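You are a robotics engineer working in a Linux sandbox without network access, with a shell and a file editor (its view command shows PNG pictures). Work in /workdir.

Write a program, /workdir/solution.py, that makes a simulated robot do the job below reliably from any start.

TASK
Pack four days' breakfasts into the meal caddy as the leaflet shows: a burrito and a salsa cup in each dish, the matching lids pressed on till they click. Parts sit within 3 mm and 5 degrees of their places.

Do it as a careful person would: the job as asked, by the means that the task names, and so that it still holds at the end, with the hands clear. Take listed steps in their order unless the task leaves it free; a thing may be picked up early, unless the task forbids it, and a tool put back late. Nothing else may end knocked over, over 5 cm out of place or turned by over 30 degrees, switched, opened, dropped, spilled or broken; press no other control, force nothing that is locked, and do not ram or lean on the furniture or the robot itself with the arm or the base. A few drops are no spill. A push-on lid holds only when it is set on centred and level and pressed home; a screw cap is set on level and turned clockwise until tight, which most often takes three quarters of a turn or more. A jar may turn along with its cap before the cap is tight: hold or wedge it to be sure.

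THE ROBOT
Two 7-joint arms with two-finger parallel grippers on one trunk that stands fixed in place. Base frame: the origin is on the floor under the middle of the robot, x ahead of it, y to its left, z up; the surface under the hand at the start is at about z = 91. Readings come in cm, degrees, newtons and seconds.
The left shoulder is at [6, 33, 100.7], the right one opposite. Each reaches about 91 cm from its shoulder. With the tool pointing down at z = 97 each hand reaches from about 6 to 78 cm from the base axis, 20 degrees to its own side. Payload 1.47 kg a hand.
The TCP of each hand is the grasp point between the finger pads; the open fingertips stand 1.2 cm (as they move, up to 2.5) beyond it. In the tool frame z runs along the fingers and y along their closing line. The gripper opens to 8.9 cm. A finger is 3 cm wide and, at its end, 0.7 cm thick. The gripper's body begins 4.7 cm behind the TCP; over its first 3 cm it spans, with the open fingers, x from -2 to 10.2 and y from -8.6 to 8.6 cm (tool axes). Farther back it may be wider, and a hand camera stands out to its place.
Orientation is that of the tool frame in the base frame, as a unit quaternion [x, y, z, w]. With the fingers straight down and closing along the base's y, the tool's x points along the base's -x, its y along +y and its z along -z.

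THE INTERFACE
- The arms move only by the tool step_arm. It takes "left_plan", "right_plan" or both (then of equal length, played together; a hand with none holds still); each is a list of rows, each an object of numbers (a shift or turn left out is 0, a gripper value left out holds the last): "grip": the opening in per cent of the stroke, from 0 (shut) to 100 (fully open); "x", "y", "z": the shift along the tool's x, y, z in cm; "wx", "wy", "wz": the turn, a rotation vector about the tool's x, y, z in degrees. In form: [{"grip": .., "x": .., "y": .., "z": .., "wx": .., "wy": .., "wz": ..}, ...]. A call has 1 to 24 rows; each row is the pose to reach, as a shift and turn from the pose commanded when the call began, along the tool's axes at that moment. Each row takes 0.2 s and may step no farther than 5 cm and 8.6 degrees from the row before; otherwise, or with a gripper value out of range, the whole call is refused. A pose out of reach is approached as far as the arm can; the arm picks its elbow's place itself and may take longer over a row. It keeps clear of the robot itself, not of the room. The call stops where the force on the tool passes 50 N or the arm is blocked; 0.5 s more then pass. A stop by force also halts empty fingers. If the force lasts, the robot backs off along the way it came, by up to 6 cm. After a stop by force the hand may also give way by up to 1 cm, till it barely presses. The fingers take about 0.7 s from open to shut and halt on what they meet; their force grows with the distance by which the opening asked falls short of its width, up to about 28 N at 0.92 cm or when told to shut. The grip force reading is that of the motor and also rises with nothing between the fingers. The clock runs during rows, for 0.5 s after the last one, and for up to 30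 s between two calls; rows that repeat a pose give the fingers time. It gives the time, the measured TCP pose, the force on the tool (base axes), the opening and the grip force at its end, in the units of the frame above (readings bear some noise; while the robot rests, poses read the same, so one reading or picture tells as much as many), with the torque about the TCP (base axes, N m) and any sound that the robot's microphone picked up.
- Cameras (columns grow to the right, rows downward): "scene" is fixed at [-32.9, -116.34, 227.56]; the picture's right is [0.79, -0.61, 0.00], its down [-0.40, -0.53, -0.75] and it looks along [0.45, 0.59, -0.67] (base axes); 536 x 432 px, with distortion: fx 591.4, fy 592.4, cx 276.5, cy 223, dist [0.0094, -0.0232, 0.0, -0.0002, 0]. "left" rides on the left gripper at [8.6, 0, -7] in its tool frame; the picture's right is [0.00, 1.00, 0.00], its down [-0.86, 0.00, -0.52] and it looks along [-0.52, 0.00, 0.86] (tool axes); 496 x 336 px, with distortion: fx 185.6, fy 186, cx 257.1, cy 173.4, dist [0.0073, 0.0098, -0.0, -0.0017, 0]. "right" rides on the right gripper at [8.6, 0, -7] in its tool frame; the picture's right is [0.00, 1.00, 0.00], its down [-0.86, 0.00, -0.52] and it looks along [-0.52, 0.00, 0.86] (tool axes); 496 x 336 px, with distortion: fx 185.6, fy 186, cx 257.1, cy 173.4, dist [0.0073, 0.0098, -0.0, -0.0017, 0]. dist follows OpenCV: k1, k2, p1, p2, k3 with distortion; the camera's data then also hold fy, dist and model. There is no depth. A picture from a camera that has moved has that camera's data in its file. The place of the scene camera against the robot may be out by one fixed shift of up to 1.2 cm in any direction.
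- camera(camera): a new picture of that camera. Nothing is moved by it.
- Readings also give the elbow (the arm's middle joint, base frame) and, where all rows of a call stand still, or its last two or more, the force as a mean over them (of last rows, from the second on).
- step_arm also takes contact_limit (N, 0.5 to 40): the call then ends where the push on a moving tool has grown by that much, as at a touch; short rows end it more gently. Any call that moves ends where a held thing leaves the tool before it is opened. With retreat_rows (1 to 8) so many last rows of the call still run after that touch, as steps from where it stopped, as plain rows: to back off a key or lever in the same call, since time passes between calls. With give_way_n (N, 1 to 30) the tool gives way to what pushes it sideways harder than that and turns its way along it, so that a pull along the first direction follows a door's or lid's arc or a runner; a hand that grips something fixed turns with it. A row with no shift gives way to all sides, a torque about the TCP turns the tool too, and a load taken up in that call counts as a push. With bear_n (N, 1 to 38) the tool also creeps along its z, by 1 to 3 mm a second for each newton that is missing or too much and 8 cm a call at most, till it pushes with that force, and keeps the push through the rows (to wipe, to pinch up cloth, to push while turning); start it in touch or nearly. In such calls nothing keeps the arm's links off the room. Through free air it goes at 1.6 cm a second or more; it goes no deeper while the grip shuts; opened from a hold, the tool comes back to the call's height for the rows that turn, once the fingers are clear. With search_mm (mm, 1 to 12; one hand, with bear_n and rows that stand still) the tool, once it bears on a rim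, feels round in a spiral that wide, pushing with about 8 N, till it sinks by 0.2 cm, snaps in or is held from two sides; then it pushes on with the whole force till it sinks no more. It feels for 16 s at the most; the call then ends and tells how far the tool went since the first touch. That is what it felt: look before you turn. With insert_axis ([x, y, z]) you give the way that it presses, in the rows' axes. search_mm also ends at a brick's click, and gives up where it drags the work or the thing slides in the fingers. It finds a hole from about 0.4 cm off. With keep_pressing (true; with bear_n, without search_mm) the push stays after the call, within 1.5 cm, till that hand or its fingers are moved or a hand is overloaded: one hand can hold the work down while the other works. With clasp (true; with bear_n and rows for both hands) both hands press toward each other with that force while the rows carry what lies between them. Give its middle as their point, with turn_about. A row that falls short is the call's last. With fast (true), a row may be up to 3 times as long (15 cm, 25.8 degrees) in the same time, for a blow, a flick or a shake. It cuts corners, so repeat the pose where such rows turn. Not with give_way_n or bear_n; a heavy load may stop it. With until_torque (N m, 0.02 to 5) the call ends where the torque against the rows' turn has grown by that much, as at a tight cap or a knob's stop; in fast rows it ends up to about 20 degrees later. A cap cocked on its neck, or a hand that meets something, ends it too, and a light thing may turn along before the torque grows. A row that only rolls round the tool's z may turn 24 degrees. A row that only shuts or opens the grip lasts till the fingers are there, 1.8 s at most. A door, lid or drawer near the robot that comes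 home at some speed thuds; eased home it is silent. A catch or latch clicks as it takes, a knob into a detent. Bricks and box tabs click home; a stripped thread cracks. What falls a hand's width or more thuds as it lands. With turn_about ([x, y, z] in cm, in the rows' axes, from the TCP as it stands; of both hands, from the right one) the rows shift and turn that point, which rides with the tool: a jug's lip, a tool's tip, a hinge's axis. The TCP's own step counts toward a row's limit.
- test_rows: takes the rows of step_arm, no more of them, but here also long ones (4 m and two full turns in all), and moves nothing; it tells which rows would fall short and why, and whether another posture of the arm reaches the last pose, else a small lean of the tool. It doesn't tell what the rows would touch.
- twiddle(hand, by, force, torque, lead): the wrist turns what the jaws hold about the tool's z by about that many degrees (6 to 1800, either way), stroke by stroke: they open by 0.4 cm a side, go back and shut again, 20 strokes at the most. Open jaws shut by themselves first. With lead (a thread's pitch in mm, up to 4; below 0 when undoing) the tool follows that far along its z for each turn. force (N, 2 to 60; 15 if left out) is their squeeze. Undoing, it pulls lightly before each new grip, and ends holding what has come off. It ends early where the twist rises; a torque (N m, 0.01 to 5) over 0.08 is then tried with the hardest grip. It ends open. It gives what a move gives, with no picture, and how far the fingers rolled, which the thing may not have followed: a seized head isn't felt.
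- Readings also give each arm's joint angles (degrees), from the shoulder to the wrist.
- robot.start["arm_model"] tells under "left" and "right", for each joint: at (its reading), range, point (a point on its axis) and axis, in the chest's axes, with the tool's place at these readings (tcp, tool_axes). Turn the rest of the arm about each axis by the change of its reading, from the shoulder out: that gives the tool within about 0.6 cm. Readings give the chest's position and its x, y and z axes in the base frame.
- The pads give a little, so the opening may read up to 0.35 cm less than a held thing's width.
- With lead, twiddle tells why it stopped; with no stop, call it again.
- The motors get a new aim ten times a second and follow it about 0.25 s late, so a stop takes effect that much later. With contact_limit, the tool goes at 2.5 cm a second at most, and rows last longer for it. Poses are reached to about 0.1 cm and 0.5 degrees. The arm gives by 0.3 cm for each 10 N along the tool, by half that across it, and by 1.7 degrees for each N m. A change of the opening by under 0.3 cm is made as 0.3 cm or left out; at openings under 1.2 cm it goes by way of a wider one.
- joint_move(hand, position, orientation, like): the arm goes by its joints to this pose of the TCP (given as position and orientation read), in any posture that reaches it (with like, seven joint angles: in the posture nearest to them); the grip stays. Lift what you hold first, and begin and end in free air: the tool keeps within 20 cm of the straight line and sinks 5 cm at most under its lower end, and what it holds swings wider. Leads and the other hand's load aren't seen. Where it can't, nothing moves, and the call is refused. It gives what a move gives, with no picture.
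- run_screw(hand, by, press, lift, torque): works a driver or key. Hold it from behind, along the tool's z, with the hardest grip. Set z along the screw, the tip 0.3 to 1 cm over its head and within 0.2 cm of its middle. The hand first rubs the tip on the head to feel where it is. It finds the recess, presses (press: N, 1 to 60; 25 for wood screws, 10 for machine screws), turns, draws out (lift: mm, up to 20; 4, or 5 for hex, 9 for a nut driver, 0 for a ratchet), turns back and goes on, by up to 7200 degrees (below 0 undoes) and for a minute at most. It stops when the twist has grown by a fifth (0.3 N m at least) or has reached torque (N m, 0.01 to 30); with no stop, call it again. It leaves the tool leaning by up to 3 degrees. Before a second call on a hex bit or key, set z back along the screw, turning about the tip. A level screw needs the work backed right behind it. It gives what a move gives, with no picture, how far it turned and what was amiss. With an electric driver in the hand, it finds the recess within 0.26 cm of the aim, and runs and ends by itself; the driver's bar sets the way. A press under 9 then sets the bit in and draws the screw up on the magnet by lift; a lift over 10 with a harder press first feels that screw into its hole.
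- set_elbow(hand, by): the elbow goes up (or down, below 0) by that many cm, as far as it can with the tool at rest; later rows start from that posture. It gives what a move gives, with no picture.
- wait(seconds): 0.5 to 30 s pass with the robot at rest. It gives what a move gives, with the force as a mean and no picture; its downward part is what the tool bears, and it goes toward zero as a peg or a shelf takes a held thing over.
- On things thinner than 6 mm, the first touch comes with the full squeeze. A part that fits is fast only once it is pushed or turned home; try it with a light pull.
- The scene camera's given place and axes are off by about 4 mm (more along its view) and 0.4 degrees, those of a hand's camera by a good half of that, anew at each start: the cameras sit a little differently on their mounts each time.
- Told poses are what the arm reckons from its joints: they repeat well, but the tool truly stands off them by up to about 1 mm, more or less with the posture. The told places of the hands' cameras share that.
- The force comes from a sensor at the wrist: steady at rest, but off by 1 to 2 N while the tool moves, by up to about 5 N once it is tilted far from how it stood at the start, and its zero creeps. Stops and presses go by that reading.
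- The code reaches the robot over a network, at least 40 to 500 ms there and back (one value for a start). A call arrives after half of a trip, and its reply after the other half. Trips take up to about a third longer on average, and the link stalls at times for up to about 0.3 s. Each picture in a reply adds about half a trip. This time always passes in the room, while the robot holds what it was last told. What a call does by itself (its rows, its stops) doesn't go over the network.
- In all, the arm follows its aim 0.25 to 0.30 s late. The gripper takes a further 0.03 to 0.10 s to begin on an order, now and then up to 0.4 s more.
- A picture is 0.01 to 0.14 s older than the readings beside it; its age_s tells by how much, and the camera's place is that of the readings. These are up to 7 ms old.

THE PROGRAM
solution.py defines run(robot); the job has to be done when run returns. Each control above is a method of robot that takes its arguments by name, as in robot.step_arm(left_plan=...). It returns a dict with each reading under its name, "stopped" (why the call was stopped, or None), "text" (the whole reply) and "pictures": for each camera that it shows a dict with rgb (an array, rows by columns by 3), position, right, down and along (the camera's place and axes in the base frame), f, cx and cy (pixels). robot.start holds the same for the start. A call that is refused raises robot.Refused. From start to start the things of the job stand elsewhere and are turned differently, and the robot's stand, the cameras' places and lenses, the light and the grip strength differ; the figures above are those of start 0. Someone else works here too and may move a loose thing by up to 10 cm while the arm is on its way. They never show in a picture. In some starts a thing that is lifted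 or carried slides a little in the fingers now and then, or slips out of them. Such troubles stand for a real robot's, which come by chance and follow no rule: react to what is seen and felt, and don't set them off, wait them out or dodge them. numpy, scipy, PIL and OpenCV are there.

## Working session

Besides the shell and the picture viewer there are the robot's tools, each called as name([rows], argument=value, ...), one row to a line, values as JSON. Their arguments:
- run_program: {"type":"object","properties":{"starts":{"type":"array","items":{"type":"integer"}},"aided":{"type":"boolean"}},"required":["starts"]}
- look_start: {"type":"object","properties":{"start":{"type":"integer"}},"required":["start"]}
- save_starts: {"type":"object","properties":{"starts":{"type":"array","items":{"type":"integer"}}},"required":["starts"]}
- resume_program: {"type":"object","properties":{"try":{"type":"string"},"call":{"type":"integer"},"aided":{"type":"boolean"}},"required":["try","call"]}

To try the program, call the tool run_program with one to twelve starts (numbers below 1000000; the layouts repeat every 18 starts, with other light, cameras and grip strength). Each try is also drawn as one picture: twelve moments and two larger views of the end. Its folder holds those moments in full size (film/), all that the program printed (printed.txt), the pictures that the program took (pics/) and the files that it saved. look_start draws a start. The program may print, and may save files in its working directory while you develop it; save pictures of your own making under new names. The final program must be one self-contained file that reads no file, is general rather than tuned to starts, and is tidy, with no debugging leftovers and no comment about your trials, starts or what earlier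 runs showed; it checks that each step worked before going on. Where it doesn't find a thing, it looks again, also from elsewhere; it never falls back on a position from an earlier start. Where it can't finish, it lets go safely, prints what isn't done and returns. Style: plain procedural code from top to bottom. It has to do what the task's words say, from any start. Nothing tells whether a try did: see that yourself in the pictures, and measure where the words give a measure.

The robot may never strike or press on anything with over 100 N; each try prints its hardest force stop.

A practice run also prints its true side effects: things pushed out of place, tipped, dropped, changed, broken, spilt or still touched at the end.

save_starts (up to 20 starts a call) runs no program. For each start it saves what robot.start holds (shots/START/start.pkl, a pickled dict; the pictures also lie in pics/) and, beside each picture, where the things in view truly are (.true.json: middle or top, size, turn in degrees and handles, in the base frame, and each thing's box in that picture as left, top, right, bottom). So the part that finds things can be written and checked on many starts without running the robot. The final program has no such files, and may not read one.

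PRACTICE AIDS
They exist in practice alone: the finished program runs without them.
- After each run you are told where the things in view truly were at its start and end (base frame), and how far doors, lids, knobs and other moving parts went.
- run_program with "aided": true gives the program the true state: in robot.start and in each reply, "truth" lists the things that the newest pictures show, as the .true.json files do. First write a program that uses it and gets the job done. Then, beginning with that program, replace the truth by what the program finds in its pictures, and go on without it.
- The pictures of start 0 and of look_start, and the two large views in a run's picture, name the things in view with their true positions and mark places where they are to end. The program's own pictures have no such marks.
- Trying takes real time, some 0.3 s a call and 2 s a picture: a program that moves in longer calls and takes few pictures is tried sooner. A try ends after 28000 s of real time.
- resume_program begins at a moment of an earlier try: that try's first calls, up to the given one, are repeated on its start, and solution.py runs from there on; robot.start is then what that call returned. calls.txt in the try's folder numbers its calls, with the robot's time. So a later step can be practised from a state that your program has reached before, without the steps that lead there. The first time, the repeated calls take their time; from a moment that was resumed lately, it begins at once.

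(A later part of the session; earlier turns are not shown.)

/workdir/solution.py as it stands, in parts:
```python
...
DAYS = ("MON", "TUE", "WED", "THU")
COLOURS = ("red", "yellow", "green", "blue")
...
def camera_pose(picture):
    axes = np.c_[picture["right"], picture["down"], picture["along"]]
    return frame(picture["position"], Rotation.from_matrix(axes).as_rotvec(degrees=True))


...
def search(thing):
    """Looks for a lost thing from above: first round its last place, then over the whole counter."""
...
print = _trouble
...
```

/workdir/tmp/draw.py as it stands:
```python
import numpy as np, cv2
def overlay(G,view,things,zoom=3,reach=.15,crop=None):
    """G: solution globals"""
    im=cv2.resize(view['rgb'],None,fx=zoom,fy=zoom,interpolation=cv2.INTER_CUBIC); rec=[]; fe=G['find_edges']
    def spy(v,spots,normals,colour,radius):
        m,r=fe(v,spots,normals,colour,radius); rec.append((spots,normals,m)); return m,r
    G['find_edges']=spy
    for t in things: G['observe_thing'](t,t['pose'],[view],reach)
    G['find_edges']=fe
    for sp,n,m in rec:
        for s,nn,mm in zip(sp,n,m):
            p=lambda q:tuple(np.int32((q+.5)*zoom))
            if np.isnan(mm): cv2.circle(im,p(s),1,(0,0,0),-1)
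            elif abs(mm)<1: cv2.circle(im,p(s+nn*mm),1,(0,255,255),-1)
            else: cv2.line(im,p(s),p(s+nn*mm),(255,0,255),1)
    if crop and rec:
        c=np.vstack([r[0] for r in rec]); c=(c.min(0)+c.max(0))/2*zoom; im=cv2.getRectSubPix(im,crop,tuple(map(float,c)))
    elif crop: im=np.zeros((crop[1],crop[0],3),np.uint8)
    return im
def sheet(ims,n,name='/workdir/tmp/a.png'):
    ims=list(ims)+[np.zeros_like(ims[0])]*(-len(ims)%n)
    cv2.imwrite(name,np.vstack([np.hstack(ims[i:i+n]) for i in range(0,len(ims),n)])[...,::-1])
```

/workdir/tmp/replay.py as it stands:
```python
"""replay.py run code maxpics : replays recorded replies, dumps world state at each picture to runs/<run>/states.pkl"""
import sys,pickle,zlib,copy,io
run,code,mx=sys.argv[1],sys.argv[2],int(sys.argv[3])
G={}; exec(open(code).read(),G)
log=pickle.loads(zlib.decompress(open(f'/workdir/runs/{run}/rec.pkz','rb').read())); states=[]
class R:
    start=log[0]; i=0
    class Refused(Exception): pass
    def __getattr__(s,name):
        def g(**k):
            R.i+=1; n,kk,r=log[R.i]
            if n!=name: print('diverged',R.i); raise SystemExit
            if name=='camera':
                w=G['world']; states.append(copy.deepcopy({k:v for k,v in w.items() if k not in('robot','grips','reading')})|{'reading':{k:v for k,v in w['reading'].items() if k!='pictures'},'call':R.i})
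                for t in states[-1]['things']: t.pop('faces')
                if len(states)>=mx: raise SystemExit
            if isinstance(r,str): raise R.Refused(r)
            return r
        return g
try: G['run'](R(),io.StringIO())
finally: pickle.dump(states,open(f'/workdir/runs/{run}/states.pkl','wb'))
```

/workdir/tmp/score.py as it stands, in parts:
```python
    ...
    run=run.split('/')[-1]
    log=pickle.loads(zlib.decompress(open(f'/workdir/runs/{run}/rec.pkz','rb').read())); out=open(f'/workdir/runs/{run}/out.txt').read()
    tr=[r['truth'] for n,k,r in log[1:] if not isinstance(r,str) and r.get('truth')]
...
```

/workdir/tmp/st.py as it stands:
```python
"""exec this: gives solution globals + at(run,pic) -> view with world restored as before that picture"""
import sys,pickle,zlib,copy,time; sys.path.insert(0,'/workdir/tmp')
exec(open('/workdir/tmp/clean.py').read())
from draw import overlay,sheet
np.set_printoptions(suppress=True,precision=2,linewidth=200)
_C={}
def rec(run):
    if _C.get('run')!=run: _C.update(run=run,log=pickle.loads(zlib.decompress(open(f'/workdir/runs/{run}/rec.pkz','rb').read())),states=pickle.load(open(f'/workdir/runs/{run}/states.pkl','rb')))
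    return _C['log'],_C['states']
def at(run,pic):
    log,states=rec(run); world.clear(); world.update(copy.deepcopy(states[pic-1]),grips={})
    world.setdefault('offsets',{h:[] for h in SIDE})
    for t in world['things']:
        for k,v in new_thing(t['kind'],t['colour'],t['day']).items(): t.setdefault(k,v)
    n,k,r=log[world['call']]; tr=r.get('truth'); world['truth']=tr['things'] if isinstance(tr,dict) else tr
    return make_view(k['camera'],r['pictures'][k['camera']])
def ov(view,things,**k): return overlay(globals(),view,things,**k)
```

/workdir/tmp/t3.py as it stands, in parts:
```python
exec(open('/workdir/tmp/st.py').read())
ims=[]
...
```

run_program(starts=[52,53,60,66], aided=true)

```text
start 52: the program ran to its end; ended at 883 s after 584 calls; force stops 0; side effects: none; picture: runs/016_start52/film.png
truly, at the start (base frame, cm): meal caddy middle [54.1, -2.5, 93.2], turned -93.0 degrees; red burrito dish middle [66.1, 43.4, 92.1], turned -109.0 degrees; yellow burrito dish middle [66.4, 24.3, 92.1], turned 95.0 degrees; green burrito dish middle [60.8, 32.8, 92.1], turned -90.0 degrees; blue burrito dish middle [72.7, 58.2, 92.1], turned -60.0 degrees; chilled burrito middle [41.1, 49.5, 93.2], turned 5.0 degrees; chilled burrito middle [41.5, 42.2, 93.2], turned 1.0 degrees; chilled burrito middle [41.9, 34.9, 93.2], turned 4.0 degrees; chilled burrito middle [42.3, 27.6, 93.2], turned 2.0 degrees; red salsa cup middle [37.9, 0.5, 92.7], turned -90.0 degrees; green salsa cup middle [43.6, -50.8, 92.7], turned -156.0 degrees; red salsa cup middle [48.8, -36.5, 92.7], turned 87.0 degrees; green salsa cup middle [39.9, -58.4, 92.7], turned -129.0 degrees; red dome lid middle [64.4, -36.7, 92.7], turned -95.0 degrees;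 yellow dome lid middle [64.1, -57.4, 92.7], turned -68.0 degrees; green dome lid middle [62.5, -27.5, 92.7], turned -90.0 degrees
truly, at the end (base frame, cm): meal caddy middle [54.1, -2.5, 93.2], turned -93.0 degrees; red burrito dish middle [55.9, 10.4, 93.3], turned -93.0 degrees; yellow burrito dish middle [55.4, 1.8, 93.3], turned -93.0 degrees; green burrito dish middle [54.9, -6.8, 93.3], turned -93.0 degrees; blue burrito dish middle [54.4, -15.4, 93.3], turned -93.0 degrees; chilled burrito middle [51.7, -15.3, 94.4], turned -4.0 degrees; chilled burrito middle [52.5, -6.6, 94.7], turned -2.0 degrees; chilled burrito middle [53.5, 10.6, 94.4], turned -4.0 degrees; chilled burrito middle [53.1, 1.6, 94.4], turned -3.0 degrees; red salsa cup middle [62.3, 10.0, 94.3], turned -67.0 degrees; green salsa cup middle [60.8, -15.8, 94.3], turned 108.0 degrees; red salsa cup middle [61.3, -7.2, 94.3], turned 114.0 degrees; green salsa cup middle [61.9, 1.4, 94.3], turned -71.0 degrees; red dome lid middle [55.9, 10.4, 95.5], turned -93.0 degrees; yellow dome lid middle [55.4, 1.8, 95.5], turned -93.0 degrees; green dome lid middle [61.5, -29.0, 92.7], turned 97.0 degrees
WED dish: the fingers met something on the way down
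THU dish: test drop
MON burrito: test drop
WED burrito: test drop
WED burrito: the fingers met something on the way down
WED burrito: the fingers met something on the way down
THU cup: test drop
WED lid: test drop
WED lid: the WED lid can't be found
WED lid: the WED lid can't be found
WED lid: the WED lid can't be found
WED lid: the WED lid can't be found
MON lid: the fingers met something on the way down
Not done: WED lid

start 53: the program ran to its end; ended at 950 s after 602 calls; force stops 0; side effects: none; picture: runs/016_start53/film.png
truly, at the start (base frame, cm): meal caddy middle [50.1, -2.4, 93.2], turned -89.0 degrees; red burrito dish middle [72.6, 44.4, 92.1], turned -80.0 degrees; yellow burrito dish middle [64.5, 24.6, 92.1], turned -89.0 degrees; green burrito dish middle [71.8, 56.2, 92.1], turned -109.0 degrees; blue burrito dish middle [67.7, 32.7, 92.1], turned -93.0 degrees; chilled burrito middle [42.8, 46.5, 93.2], turned 6.0 degrees; chilled burrito middle [43.3, 39.2, 93.2], turned 2.0 degrees; chilled burrito middle [43.8, 31.9, 93.2], turned 5.0 degrees; chilled burrito middle [44.3, 24.6, 93.2], turned 3.0 degrees; red salsa cup middle [46.0, -29.6, 92.7], turned -103.0 degrees; green salsa cup middle [45.3, -38.3, 92.7], turned 46.0 degrees; red salsa cup middle [46.0, -50.1, 92.7], turned -147.0 degrees; green salsa cup middle [40.1, -58.7, 92.7], turned -17.0 degrees; red dome lid middle [70.5, -37.2, 92.7], turned -83.0 degrees; yellow dome lid middle [54.4, -59.0, 92.7], turned -95.0 degrees; green dome lid middle [59.9, -26.6, 92.7], turned -91.0 degrees
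truly, at the end (base frame, cm): meal caddy middle [50.1, -2.4, 93.2], turned -89.0 degrees; red burrito dish middle [50.9, 10.5, 93.3], turned -89.0 degrees; yellow burrito dish middle [51.1, 1.9, 93.3], turned -89.0 degrees; green burrito dish middle [51.3, -6.7, 93.3], turned -89.0 degrees; blue burrito dish middle [51.4, -15.3, 93.3], turned -88.0 degrees; chilled burrito middle [48.2, 10.4, 94.4], turned 1.0 degrees; chilled burrito middle [48.4, 1.8, 94.4], turned 0.0 degrees; chilled burrito middle [48.7, -15.6, 94.4], turned 1.0 degrees; chilled burrito middle [48.7, -6.7, 94.4], turned 3.0 degrees; red salsa cup middle [57.8, -6.6, 94.3], turned -72.0 degrees; green salsa cup middle [57.6, 2.0, 94.3], turned -159.0 degrees; red salsa cup middle [57.5, 10.6, 94.3], turned -86.0 degrees; green salsa cup middle [57.9, -15.2, 94.3], turned 32.0 degrees; red dome lid middle [50.9, 10.5, 95.5], turned -89.0 degrees; yellow dome lid middle [51.1, 1.9, 95.5], turned -89.0 degrees; green dome lid middle [57.5, -27.1, 92.7], turned 82.0 degrees
truly, parts that move: far cabinet right top drawer slides from 0 (shut) to 360 (open) mm: 0 at the start, 0 to 0 on the way, 0 at the end
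THU dish: test drop
TUE burrito: test drop
TUE cup: test drop
THU cup: test drop
THU lid: test drop
THU lid: the fingers didn't close on it
THU lid: the THU lid can't be found
THU lid: the THU lid can't be found
THU lid: the THU lid can't be found
WED lid: test drop
WED lid: the WED lid can't be found
WED lid: the WED lid can't be found
WED lid: the WED lid can't be found
WED lid: the WED lid can't be found
TUE lid: test drop
MON lid: test drop
Not done: WED lid, THU lid

start 60: the program ran to its end; ended at 667 s after 439 calls; force stops 0; side effects: none; picture: runs/016_start60/film.png
truly, at the start (base frame, cm): meal caddy middle [49.4, -8.2, 93.2], turned -94.0 degrees; red burrito dish middle [61.5, 35.9, 92.1], turned -91.0 degrees; yellow burrito dish middle [57.6, 19.6, 92.1], turned -87.0 degrees; green burrito dish middle [59.8, 53.7, 92.1], turned -55.0 degrees; blue burrito dish middle [58.0, 27.2, 92.1], turned -90.0 degrees; chilled burrito middle [39.4, 42.3, 93.2], turned 2.0 degrees; chilled burrito middle [39.4, 35.0, 93.2], turned -2.0 degrees; chilled burrito middle [39.4, 27.7, 93.2], turned 1.0 degrees; chilled burrito middle [39.5, 20.4, 93.2], turned -1.0 degrees; red salsa cup middle [33.2, -38.5, 92.7], turned -115.0 degrees; green salsa cup middle [43.2, -62.1, 92.7], turned 102.0 degrees; red salsa cup middle [37.6, -51.3, 92.7], turned -21.0 degrees; green salsa cup middle [31.2, -59.0, 92.7], turned 61.0 degrees; red dome lid middle [55.6, -41.4, 92.7], turned -93.0 degrees; yellow dome lid middle [61.3, -60.4, 92.7], turned -98.0 degrees; green dome lid middle [57.5, -32.5, 92.7], turned -90.0 degrees
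truly, at the end (base frame, cm): meal caddy middle [49.4, -8.2, 93.2], turned -94.0 degrees; red burrito dish middle [51.3, 4.7, 93.3], turned -94.0 degrees; yellow burrito dish middle [50.8, -3.9, 93.3], turned -94.0 degrees; green burrito dish middle [50.2, -12.5, 93.3], turned -94.0 degrees; blue burrito dish middle [49.6, -21.2, 93.3], turned -94.0 degrees; chilled burrito middle [47.0, -21.0, 94.4], turned -2.0 degrees; chilled burrito middle [47.4, -12.4, 94.4], turned -3.0 degrees; chilled burrito middle [48.2, -3.8, 94.4], turned -4.0 degrees; chilled burrito middle [48.8, 4.9, 94.4], turned -4.0 degrees; red salsa cup middle [56.6, -12.9, 94.3], turned -74.0 degrees; green salsa cup middle [56.1, -21.7, 94.3], turned 144.0 degrees; red salsa cup middle [57.7, 4.4, 94.3], turned 28.0 degrees; green salsa cup middle [57.2, -4.3, 94.3], turned 135.0 degrees; red dome lid middle [51.3, 4.7, 95.5], turned -94.0 degrees; yellow dome lid middle [50.8, -3.9, 95.5], turned -94.0 degrees; green dome lid middle [50.2, -12.5, 95.5], turned -93.0 degrees
TUE dish: the fingers met something on the way down
THU dish: test drop
WED burrito: it slipped out of the fingers
MON cup: test drop
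THU lid: test drop
All four breakfasts are packed and their lids clicked.

start 66: the program ran to its end; ended at 1012 s after 568 calls; force stops 0; side effects: none; picture: runs/016_start66/film.png
truly, at the start (base frame, cm): meal caddy middle [51.1, 2.2, 93.2], turned -93.0 degrees; red burrito dish middle [65.0, 46.3, 92.1], turned -79.0 degrees; yellow burrito dish middle [63.0, 28.5, 92.1], turned -90.0 degrees; green burrito dish middle [63.6, 63.1, 92.1], turned 176.0 degrees; blue burrito dish middle [65.5, 36.1, 92.1], turned -87.0 degrees; chilled burrito middle [44.3, 55.9, 93.2], turned 3.0 degrees; chilled burrito middle [44.4, 48.6, 93.2], turned -1.0 degrees; chilled burrito middle [44.5, 41.3, 93.2], turned 2.0 degrees; chilled burrito middle [44.6, 34.0, 93.2], turned 0.0 degrees; red salsa cup middle [68.2, -0.8, 92.7], turned 107.0 degrees; green salsa cup middle [37.1, -31.4, 92.7], turned 124.0 degrees; red salsa cup middle [47.8, -31.9, 92.7], turned -116.0 degrees; green salsa cup middle [40.8, -53.6, 92.7], turned 15.0 degrees; red dome lid middle [62.6, -31.9, 92.7], turned -92.0 degrees; yellow dome lid middle [60.2, -52.2, 92.7], turned -96.0 degrees; green dome lid middle [61.2, -22.3, 92.7], turned -92.0 degrees
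truly, at the end (base frame, cm): meal caddy middle [51.1, 2.2, 93.2], turned -93.0 degrees; red burrito dish middle [52.7, 15.0, 93.3], turned -92.0 degrees; yellow burrito dish middle [52.3, 6.6, 93.6], turned -93.0 degrees; green burrito dish middle [51.9, -2.3, 93.4], turned -93.0 degrees; blue burrito dish middle [51.6, -10.7, 93.3], turned -93.0 degrees; chilled burrito middle [50.1, 14.8, 94.4], turned -2.0 degrees; chilled burrito middle [49.4, -2.4, 94.4], turned -3.0 degrees; chilled burrito middle [48.9, -10.5, 94.4], turned -2.0 degrees; chilled burrito middle [49.8, 7.1, 94.6], turned -3.0 degrees; red salsa cup middle [58.3, -2.9, 94.4], turned 120.0 degrees; green salsa cup middle [58.1, -11.1, 94.3], turned 151.0 degrees; red salsa cup middle [59.2, 14.8, 94.3], turned -72.0 degrees; green salsa cup middle [59.0, 7.0, 94.5], turned 28.0 degrees; red dome lid middle [52.7, 15.0, 95.5], turned -92.0 degrees; yellow dome lid middle [54.7, 1.9, 96.7], turned -55.0 degrees; green dome lid middle [51.9, -2.4, 95.7], turned -93.0 degrees
TUE burrito: test drop
WED burrito: test drop
TUE cup: test drop
WED cup: test drop
WED cup: it slipped out of the fingers
TUE lid: test drop
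TUE lid: the TUE lid can't be found
TUE lid: the TUE lid can't be found
TUE lid: the TUE lid can't be found
TUE lid: the TUE lid can't be found
Not done: TUE lid
```

```bash
cd /workdir && cp -r src tmp/src016; (for s in 66 52; do python3 tmp/replay.py 016_start$s runs/016_start$s/solution.py 999 >/dev/null 2>&1; done &) ; (for s in 53 60; do python3 tmp/replay.py 016_start$s runs/016_start$s/solution.py 999 >/dev/null 2>&1; done &) ; cat > tmp/drops.py <<'E'
"""drops.py runs... : truth after each drop; crops -> tmp/a.png"""
import re
exec(open('/workdir/tmp/st.py').read())
ims=[]
for run in sys.argv[1:]:
    run=run.split('/')[-1]
    log=pickle.loads(zlib.decompress(open(f'/workdir/runs/{run}/rec.pkz','rb').read())); L=open(f'/workdir/runs/{run}/out.txt').read().split('\n')
    for i,l in enumerate(L):
        m=re.search(r'TROUBLE (\w+) (\w+): (test drop|it slipped)',l)
        if not m: continue
        p=[re.search(r'pic (\d+) call (\d+)',q) for q in L[i:] if ' pic ' in q]
        if not p: continue
        n,k,r=log[int(p[0][2])]; v=r['pictures'][k['camera']]; tr=r.get('truth') or []
        c=[x for x in tr if x['name'].endswith(m[2]) and (m[2] in('cup','burrito') or x['name'].startswith(COLOURS[DAYS.index(m[1])]))]
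        x=min(c,key=lambda x:norm(np.array(x['centre'][:2])-v['position'][:2])) if c else None
        f=[q for q in L[i:] if ('find %s %s True'%(m[1],m[2]) in q or 'FALLEN %s %s True'%(m[1],m[2]) in q)]
        print(run[-2:],l.split()[0],m[1],m[2],'pic',p[0][1],x and (x['centre'],x['yaw'],x['tilt']),'|',re.search(r'\(.*?\)',f[0])[0] if f else None)
        if x is None or x['tilt']>8 or not f: ims.append(cv2.putText(v['rgb'][30:290,130:380].copy(),run[-2:]+' '+m[1]+' '+m[2],(2,14),0,.5,(255,0,255),2))
if ims: sheet(ims,5)
E
python3 tmp/drops.py runs/016*
```

```text
52 102.0 THU dish pic 20 ([60.3, 9.7, 95.5], -82.0, 0) | (60.22 9.66 3.37 y-82.2 t1.1)
52 186.6 MON burrito pic 33 ([48.5, 18.2, 93.0], 5.0, 165) | (48.41 18.30 0.00 y-85.7 t0.0)
52 261.2 WED burrito pic 45 ([53.0, 1.5, 94.4], -4.0, 0) | (50.83 5.77 2.32 y-93.7 t0.5)
52 524.9 THU cup pic 84 ([51.2, -24.8, 92.7], -145.0, 0) | (50.98 -24.70 0.00 y-0.1 t0.0)
52 597.4 WED lid pic 97 ([61.7, -29.7, 93.1], 94.0, 171) | None
53 63.9 THU dish pic 13 ([58.3, 9.5, 94.2], -91.0, 0) | (58.29 9.59 2.05 y-91.0 t1.5)
53 200.1 TUE burrito pic 35 ([46.7, 17.9, 92.8], 2.0, 180) | (46.65 18.15 0.00 y-86.3 t0.0)
53 339.7 TUE cup pic 57 ([49.2, -10.8, 95.4], 73.0, 54) | (49.08 -9.48 3.43 y-2.4 t56.5)
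53 391.6 THU cup pic 65 ([47.0, -25.9, 92.7], 15.0, 0) | (46.96 -26.02 0.00 y-0.4 t0.0)
53 472.6 THU lid pic 78 ([58.3, -33.6, 93.9], 95.0, 96) | (58.24 -34.37 -0.45 y-77.0 t3.6)
53 650.2 WED lid pic 116 ([57.9, -29.9, 92.8], 96.0, 177) | None
53 832.6 TUE lid pic 155 ([52.9, -25.4, 96.5], -98.0, 33) | (52.29 -26.37 4.04 y-104.7 t33.5)
53 890.7 MON lid pic 165 ([62.1, -21.2, 94.8], -93.0, 13) | (61.53 -21.26 2.17 y-93.5 t13.2)
60 130.0 THU dish pic 23 ([53.5, 0.5, 95.5], -93.0, 0) | (53.47 0.47 3.38 y-92.8 t3.0)
60 183.9 WED burrito pic 32 ([39.2, 34.5, 93.2], -1.0, 0) | (39.21 34.57 0.40 y-90.9 t0.0)
60 445.1 MON cup pic 73 ([45.1, -21.3, 97.9], 15.0, 0) | (45.13 -21.27 5.14 y-2.3 t0.5)
60 588.1 THU lid pic 97 None | (51.84 -32.66 0.00 y-82.4 t0.0)
66 152.8 TUE burrito pic 26 ([50.8, 15.5, 94.7], -3.0, 116) | (50.77 15.79 1.60 y-93.2 t0.0)
66 331.1 WED burrito pic 50 ([50.1, 14.8, 94.4], -3.0, 0) | (48.52 18.69 3.33 y-92.6 t1.1)
66 444.5 TUE cup pic 66 ([51.5, 2.2, 95.2], -72.0, 128) | (51.37 0.29 3.90 y-177.0 t80.5)
66 630.6 WED cup pic 91 ([58.7, -2.9, 94.3], 105.0, 0) | (58.66 -2.84 1.60 y0.0 t0.0)
66 651.5 WED cup pic 94 ([58.4, -2.0, 94.3], 107.0, 0) | (58.35 -1.93 1.60 y-60.5 t0.0)
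66 777.4 TUE lid pic 113 ([54.6, 1.8, 96.8], -93.0, 80) | None
```

View /workdir/tmp/a.png

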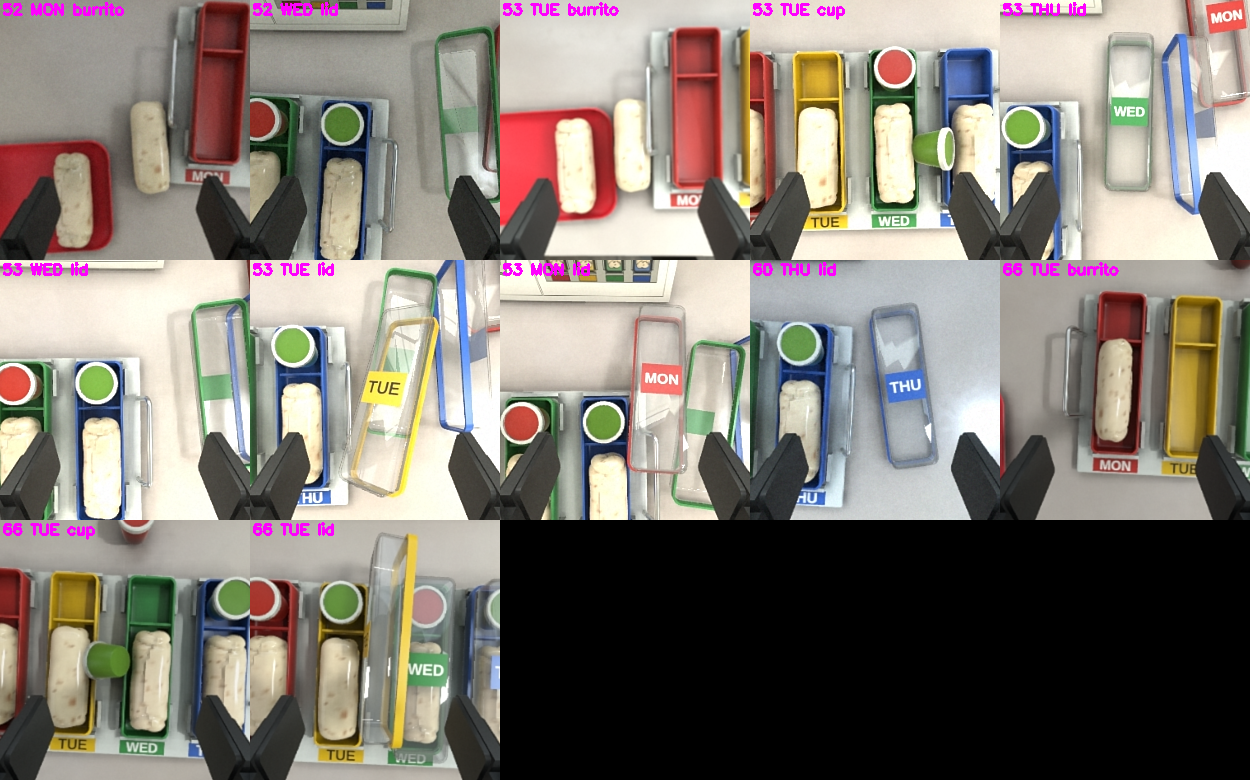

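```bash
cd /workdir && for s in 52 60; do grep -h -B4 -A5 "dish: the fingers met\|lid: the fingers met" runs/016_start$s/out.txt | grep -v "pic\|gap" | cut -c1-150| sed 's/  */ /g'; done; F="follow\|pic\|fingers \[\|held\|DOUBT\|no grip\|find.*False\|FALLEN.*False\|UNREACH\|test drop\|gap 5\|gap 4.49"; tmp/lg 016_start52 186 430 "$F" | cut -c1-125
```

```text
 16.3 leaflet [72.5 -0.2] [-0.12 0.04 -0.32 -0.03 0.27 0.13] [ 0.01 0.13 0.19 -0.14 -0.05 0.14]
 26.0 PLAN WED dish try 1 left cost 0.2 take (60.75 32.69 2.84 y-179.9 t0.0) put (54.72 -6.92 4.04 y176.8 t0.0) 
 27.9 follow WED dish [-0. 0. 0.] 0.02 est-true [-3.85 0.79 0. ] dyaw 0.1 tilt 0
 31.0 TROUBLE WED dish: the fingers met something on the way down
 38.5 find WED dish True (65.24 31.55 0.00 y-89.6 t0.0) 0.04 0.93 s0.19 est-true [-0.06 -0.05 0. ] dyaw -0.6 tilt 0
 38.5 PLAN WED dish try 3 left cost 2.7 take (65.24 31.55 2.84 y-179.6 t0.0) put (54.72 -6.92 4.04 y176.8 t0.0) 
--
 789.4 follow MON burrito [-0.1 -0.05 -1.19] 0.92 est-true [-0.15 0.11 0. ] dyaw -1.1 tilt 180
 789.4 follow WED burrito [0.92 0.14 1.48] 0.94 est-true [-0.39 -0.57 -0.3 ] dyaw 0.1 tilt 64
 793.2 follow MON lid [ 0.06 -0.05 0.3 ] 0.95 est-true [-0.16 0.04 -0. ] dyaw -0.1 tilt 0
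 796.1 TROUBLE MON lid: the fingers met something on the way down
 804.3 find MON lid True (64.24 -36.70 0.00 y-95.2 t0.0) 0.94 s1.03 est-true [-0.16 0. 0. ] dyaw -0.2 tilt 0
 804.3 PLAN MON lid try 3 right cost 0.7 take (64.00 -36.68 3.71 y174.8 t10.0) put (55.43 10.42 6.59 y176.3 t10.0) 
 51.9 put MON dish [-0.04 0.04 -0. -0.23] 0.96 est-true [-0.01 0.06 0. ] dyaw -0.2 tilt 0
 51.9 PLAN TUE dish try 1 left cost 0.4 take (57.68 19.70 2.84 y-177.2 t0.0) put (50.66 -3.95 4.04 y176.1 t0.0) 
 54.0 follow TUE dish [ 0.04 -0.13 -0.17] 0.96 est-true [-0.04 0.06 0. ] dyaw -0.4 tilt 0
 57.1 TROUBLE TUE dish: the fingers met something on the way down
 67.3 find TUE dish True (66.19 19.01 0.00 y-87.3 t0.0) 0.03 0.93 s0.19 est-true [-0.01 0.01 0. ] dyaw -0.3 tilt 0
 67.3 PLAN TUE dish try 3 left cost 6.7 take (63.21 18.87 3.19 y-177.3 t18.0) put (47.68 -3.75 4.39 y176.1 t18.0) 
 186.6 TESTDROP MON burrito (49.31 20.92 6.07 y-90.2 t0.3)
 194.1 find MON burrito True (48.41 18.30 .00 y-85.7 t0.0) .91 s0.00 e [-.09 .1 -.2 ] dyaw -.7 tilt 165
 194.1 WAYOUT MON burrito (48.41 18.30 .00 y-85.7 t0.0) [3.26 3.79 0 ]
 205.5 SLIDE MON burrito False
 206.7 find MON burrito True (51.49 20.74 -.00 y-71.3 t0.0) .91 s0.00 e [-.21 .04 0 ] dyaw -1.3 tilt 180
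 206.7 PLAN MON burrito try 5 left cost 10.1 take (51.49 20.74 3.50 y-161.3 t0.0) put (53.13 10.41 5.10 y176.3 t0.0) 
 212.8 gap 4.13 -> 4.25 10.9 N
 221.3 lower -.01 free [-.01 -.04 -.84 .03 .01 -.19]
 225.5 put MON burrito [-.01 -.07 0 .25] .92 e [-.16 .01 0 ] dyaw -1.4 tilt 180
 225.5 PLAN TUE burrito try 1 left cost .3 take (42.17 27.88 3.90 y-177.4 t0.0) put (52.63 1.79 5.10 y176.7 t0.0) 
 232.3 gap 4.13 -> 4.25 4.0 N
 243.0 lower .03 free [0 .03 -.81 .07 .22 -.01]
 247.7 put TUE burrito [.02 -.01 0 .63] .90 e [-.2 -.08 0 ] dyaw -.6 tilt 0
 247.7 PLAN WED burrito try 1 left cost .3 take (41.27 42.54 3.90 y-178.0 t0.0) put (52.11 -6.75 5.10 y176.8 t0.0) 
 256.6 gap 4.13 -> 4.25 3.7 N
 257.9 TESTOFF WED burrito
 261.2 TESTDROP WED burrito (51.85 1.35 6.29 y-92.2 t0.4)
 271.6 FALLEN WED burrito True (50.83 5.77 2.32 y-93.7 t0.5) .52 .47 .62 .62 .32 .46 e [-.09 -.33 -.28] dyaw -.7 tilt 59
 271.6 WAYOUT WED burrito (50.83 5.77 2.32 y-93.7 t0.5) [-4.99 .32 0 ]
 282.0 SLIDE WED burrito True
 284.5 FALLEN WED burrito True (47.51 5.94 2.36 y-94.5 t3.0) .18 .14 .73 .73 .29 .28 e [-.08 -.36 -.24] dyaw -1.5 tilt 55
 284.5 PLAN WED burrito try 5 left cost 33.7 take (46.82 5.99 6.24 y175.5 t42.0) put (36.83 -9.24 3.91 y90.0 t39.0) RELAY
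 291.8 TROUBLE WED burrito: the fingers met something on the way down
 302.9 FALLEN WED burrito True (47.49 5.95 2.35 y-93.4 t3.2) .57 .54 .78 .79 .20 .18 e [-.11 -.34 -.25] dyaw -.4 tilt 55
 302.9 PLAN WED burrito try 7 left cost 34.4 take (46.78 5.99 6.23 y176.6 t42.2) put (36.83 -9.24 3.91 y90.0 t39.0) RELAY
 310.9 TROUBLE WED burrito: the fingers met something on the way down
 320.5 FALLEN WED burrito True (47.53 6.10 2.46 y-92.5 t4.2) .20 .22 .82 .80 .14 .17 e [-.1 -.2 -.15] dyaw .5 tilt 55
 320.5 PLAN WED burrito try 9 left cost 31.5 take (46.90 6.13 6.35 y177.5 t36.2) put (36.83 10.92 3.93 y-90.0 t32.0) RELAY
 328.9 gap 4.13 -> 4.16 .0 N
 330.5 gap 4.06 -> 4.07 .5 N
 331.6 gap 3.89 -> 3.96 2.4 N
 333.0 gap 3.69 -> 3.96 7.9 N
 344.7 lower -.33 free [-.14 -.01 .3 .01 .25 .21]
 348.5 put WED burrito [-16.84 -16.3 -1.6 93.36] .88 e [-.02 -.12 -.3 ] dyaw .1 tilt 64
 358.1 SLIDE WED burrito False
 361.3 find WED burrito True (36.72 11.10 -.00 y-.2 t0.0) .82 s0.00 e [-.08 0 -.3 ] dyaw -.2 tilt 64
 361.3 PLAN THU burrito try 1 left cost 1.1 take (40.59 49.78 4.13 y-174.5 t10.0) put (51.31 -15.49 5.33 y176.5 t10.0) 
 369.2 gap 4.13 -> 4.25 4.6 N
 380.9 lower -.01 free [.15 .03 -.79 .07 -.13 .16]
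 385.4 put THU burrito [.04 -.05 0 -.8 ] .88 e [-.13 -.08 0 ] dyaw .0 tilt 0
 391.8 PLAN WED burrito try 12 right cost 3.7 take (36.72 11.44 3.73 y89.8 t10.0) put (52.48 -6.73 5.33 y-3.2 t10.0) 
 401.2 gap 4.13 -> 4.07 .0 N
 402.2 gap 4.06 -> 4.05 .0 N
 403.4 gap 3.89 -> 3.96 2.9 N
 419.7 lower -.03 free [.12 -.06 -.84 -.28 -.03 .13]
 424.6 put WED burrito [.22 -.23 0 -.54] .93 e [.03 -.07 -.3 ] dyaw .3 tilt 64
```

```bash
cd /workdir && ls && ls runs && wc -l src/*.py && cat build.sh
```

```text
build.sh
pics
runs
shots
solution.py
src
start0
tmp
002_start10
003_start0
004_start5
005_start13
006_start13
007_start13
008_start18
008_start20
008_start21
008_start22
008_start26
008_start28
009_start0
009_start10
009_start2
009_start8
010_start0
010_start20
010_start22
010_start29
011_start0
012_start37
012_start39
012_start41
012_start42
012_start43
012_start44
012_start45
012_start46
012_start48
012_start49
012_start50
012_start51
013_start52
013_start53
013_start60
013_start66
014_start39
014_start44
015_start42
015_start44
016_start52
016_start53
016_start60
016_start66
  231 src/a_model.py
  500 src/b_vision.py
  372 src/c_motion.py
  306 src/d_job.py
 1409 total
#!/bin/sh
# ./build.sh dev|clean|stressed
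cat src/a_model.py src/b_vision.py src/c_motion.py src/d_job.py > tmp/clean.py
cat tmp/clean.py tmp/devtail.py > tmp/dev.py
(cat tmp/dev.py tmp/stress.py; echo "LIMITS[:] = 18, 1200") > tmp/stressed.py
cp tmp/$1.py solution.py
```

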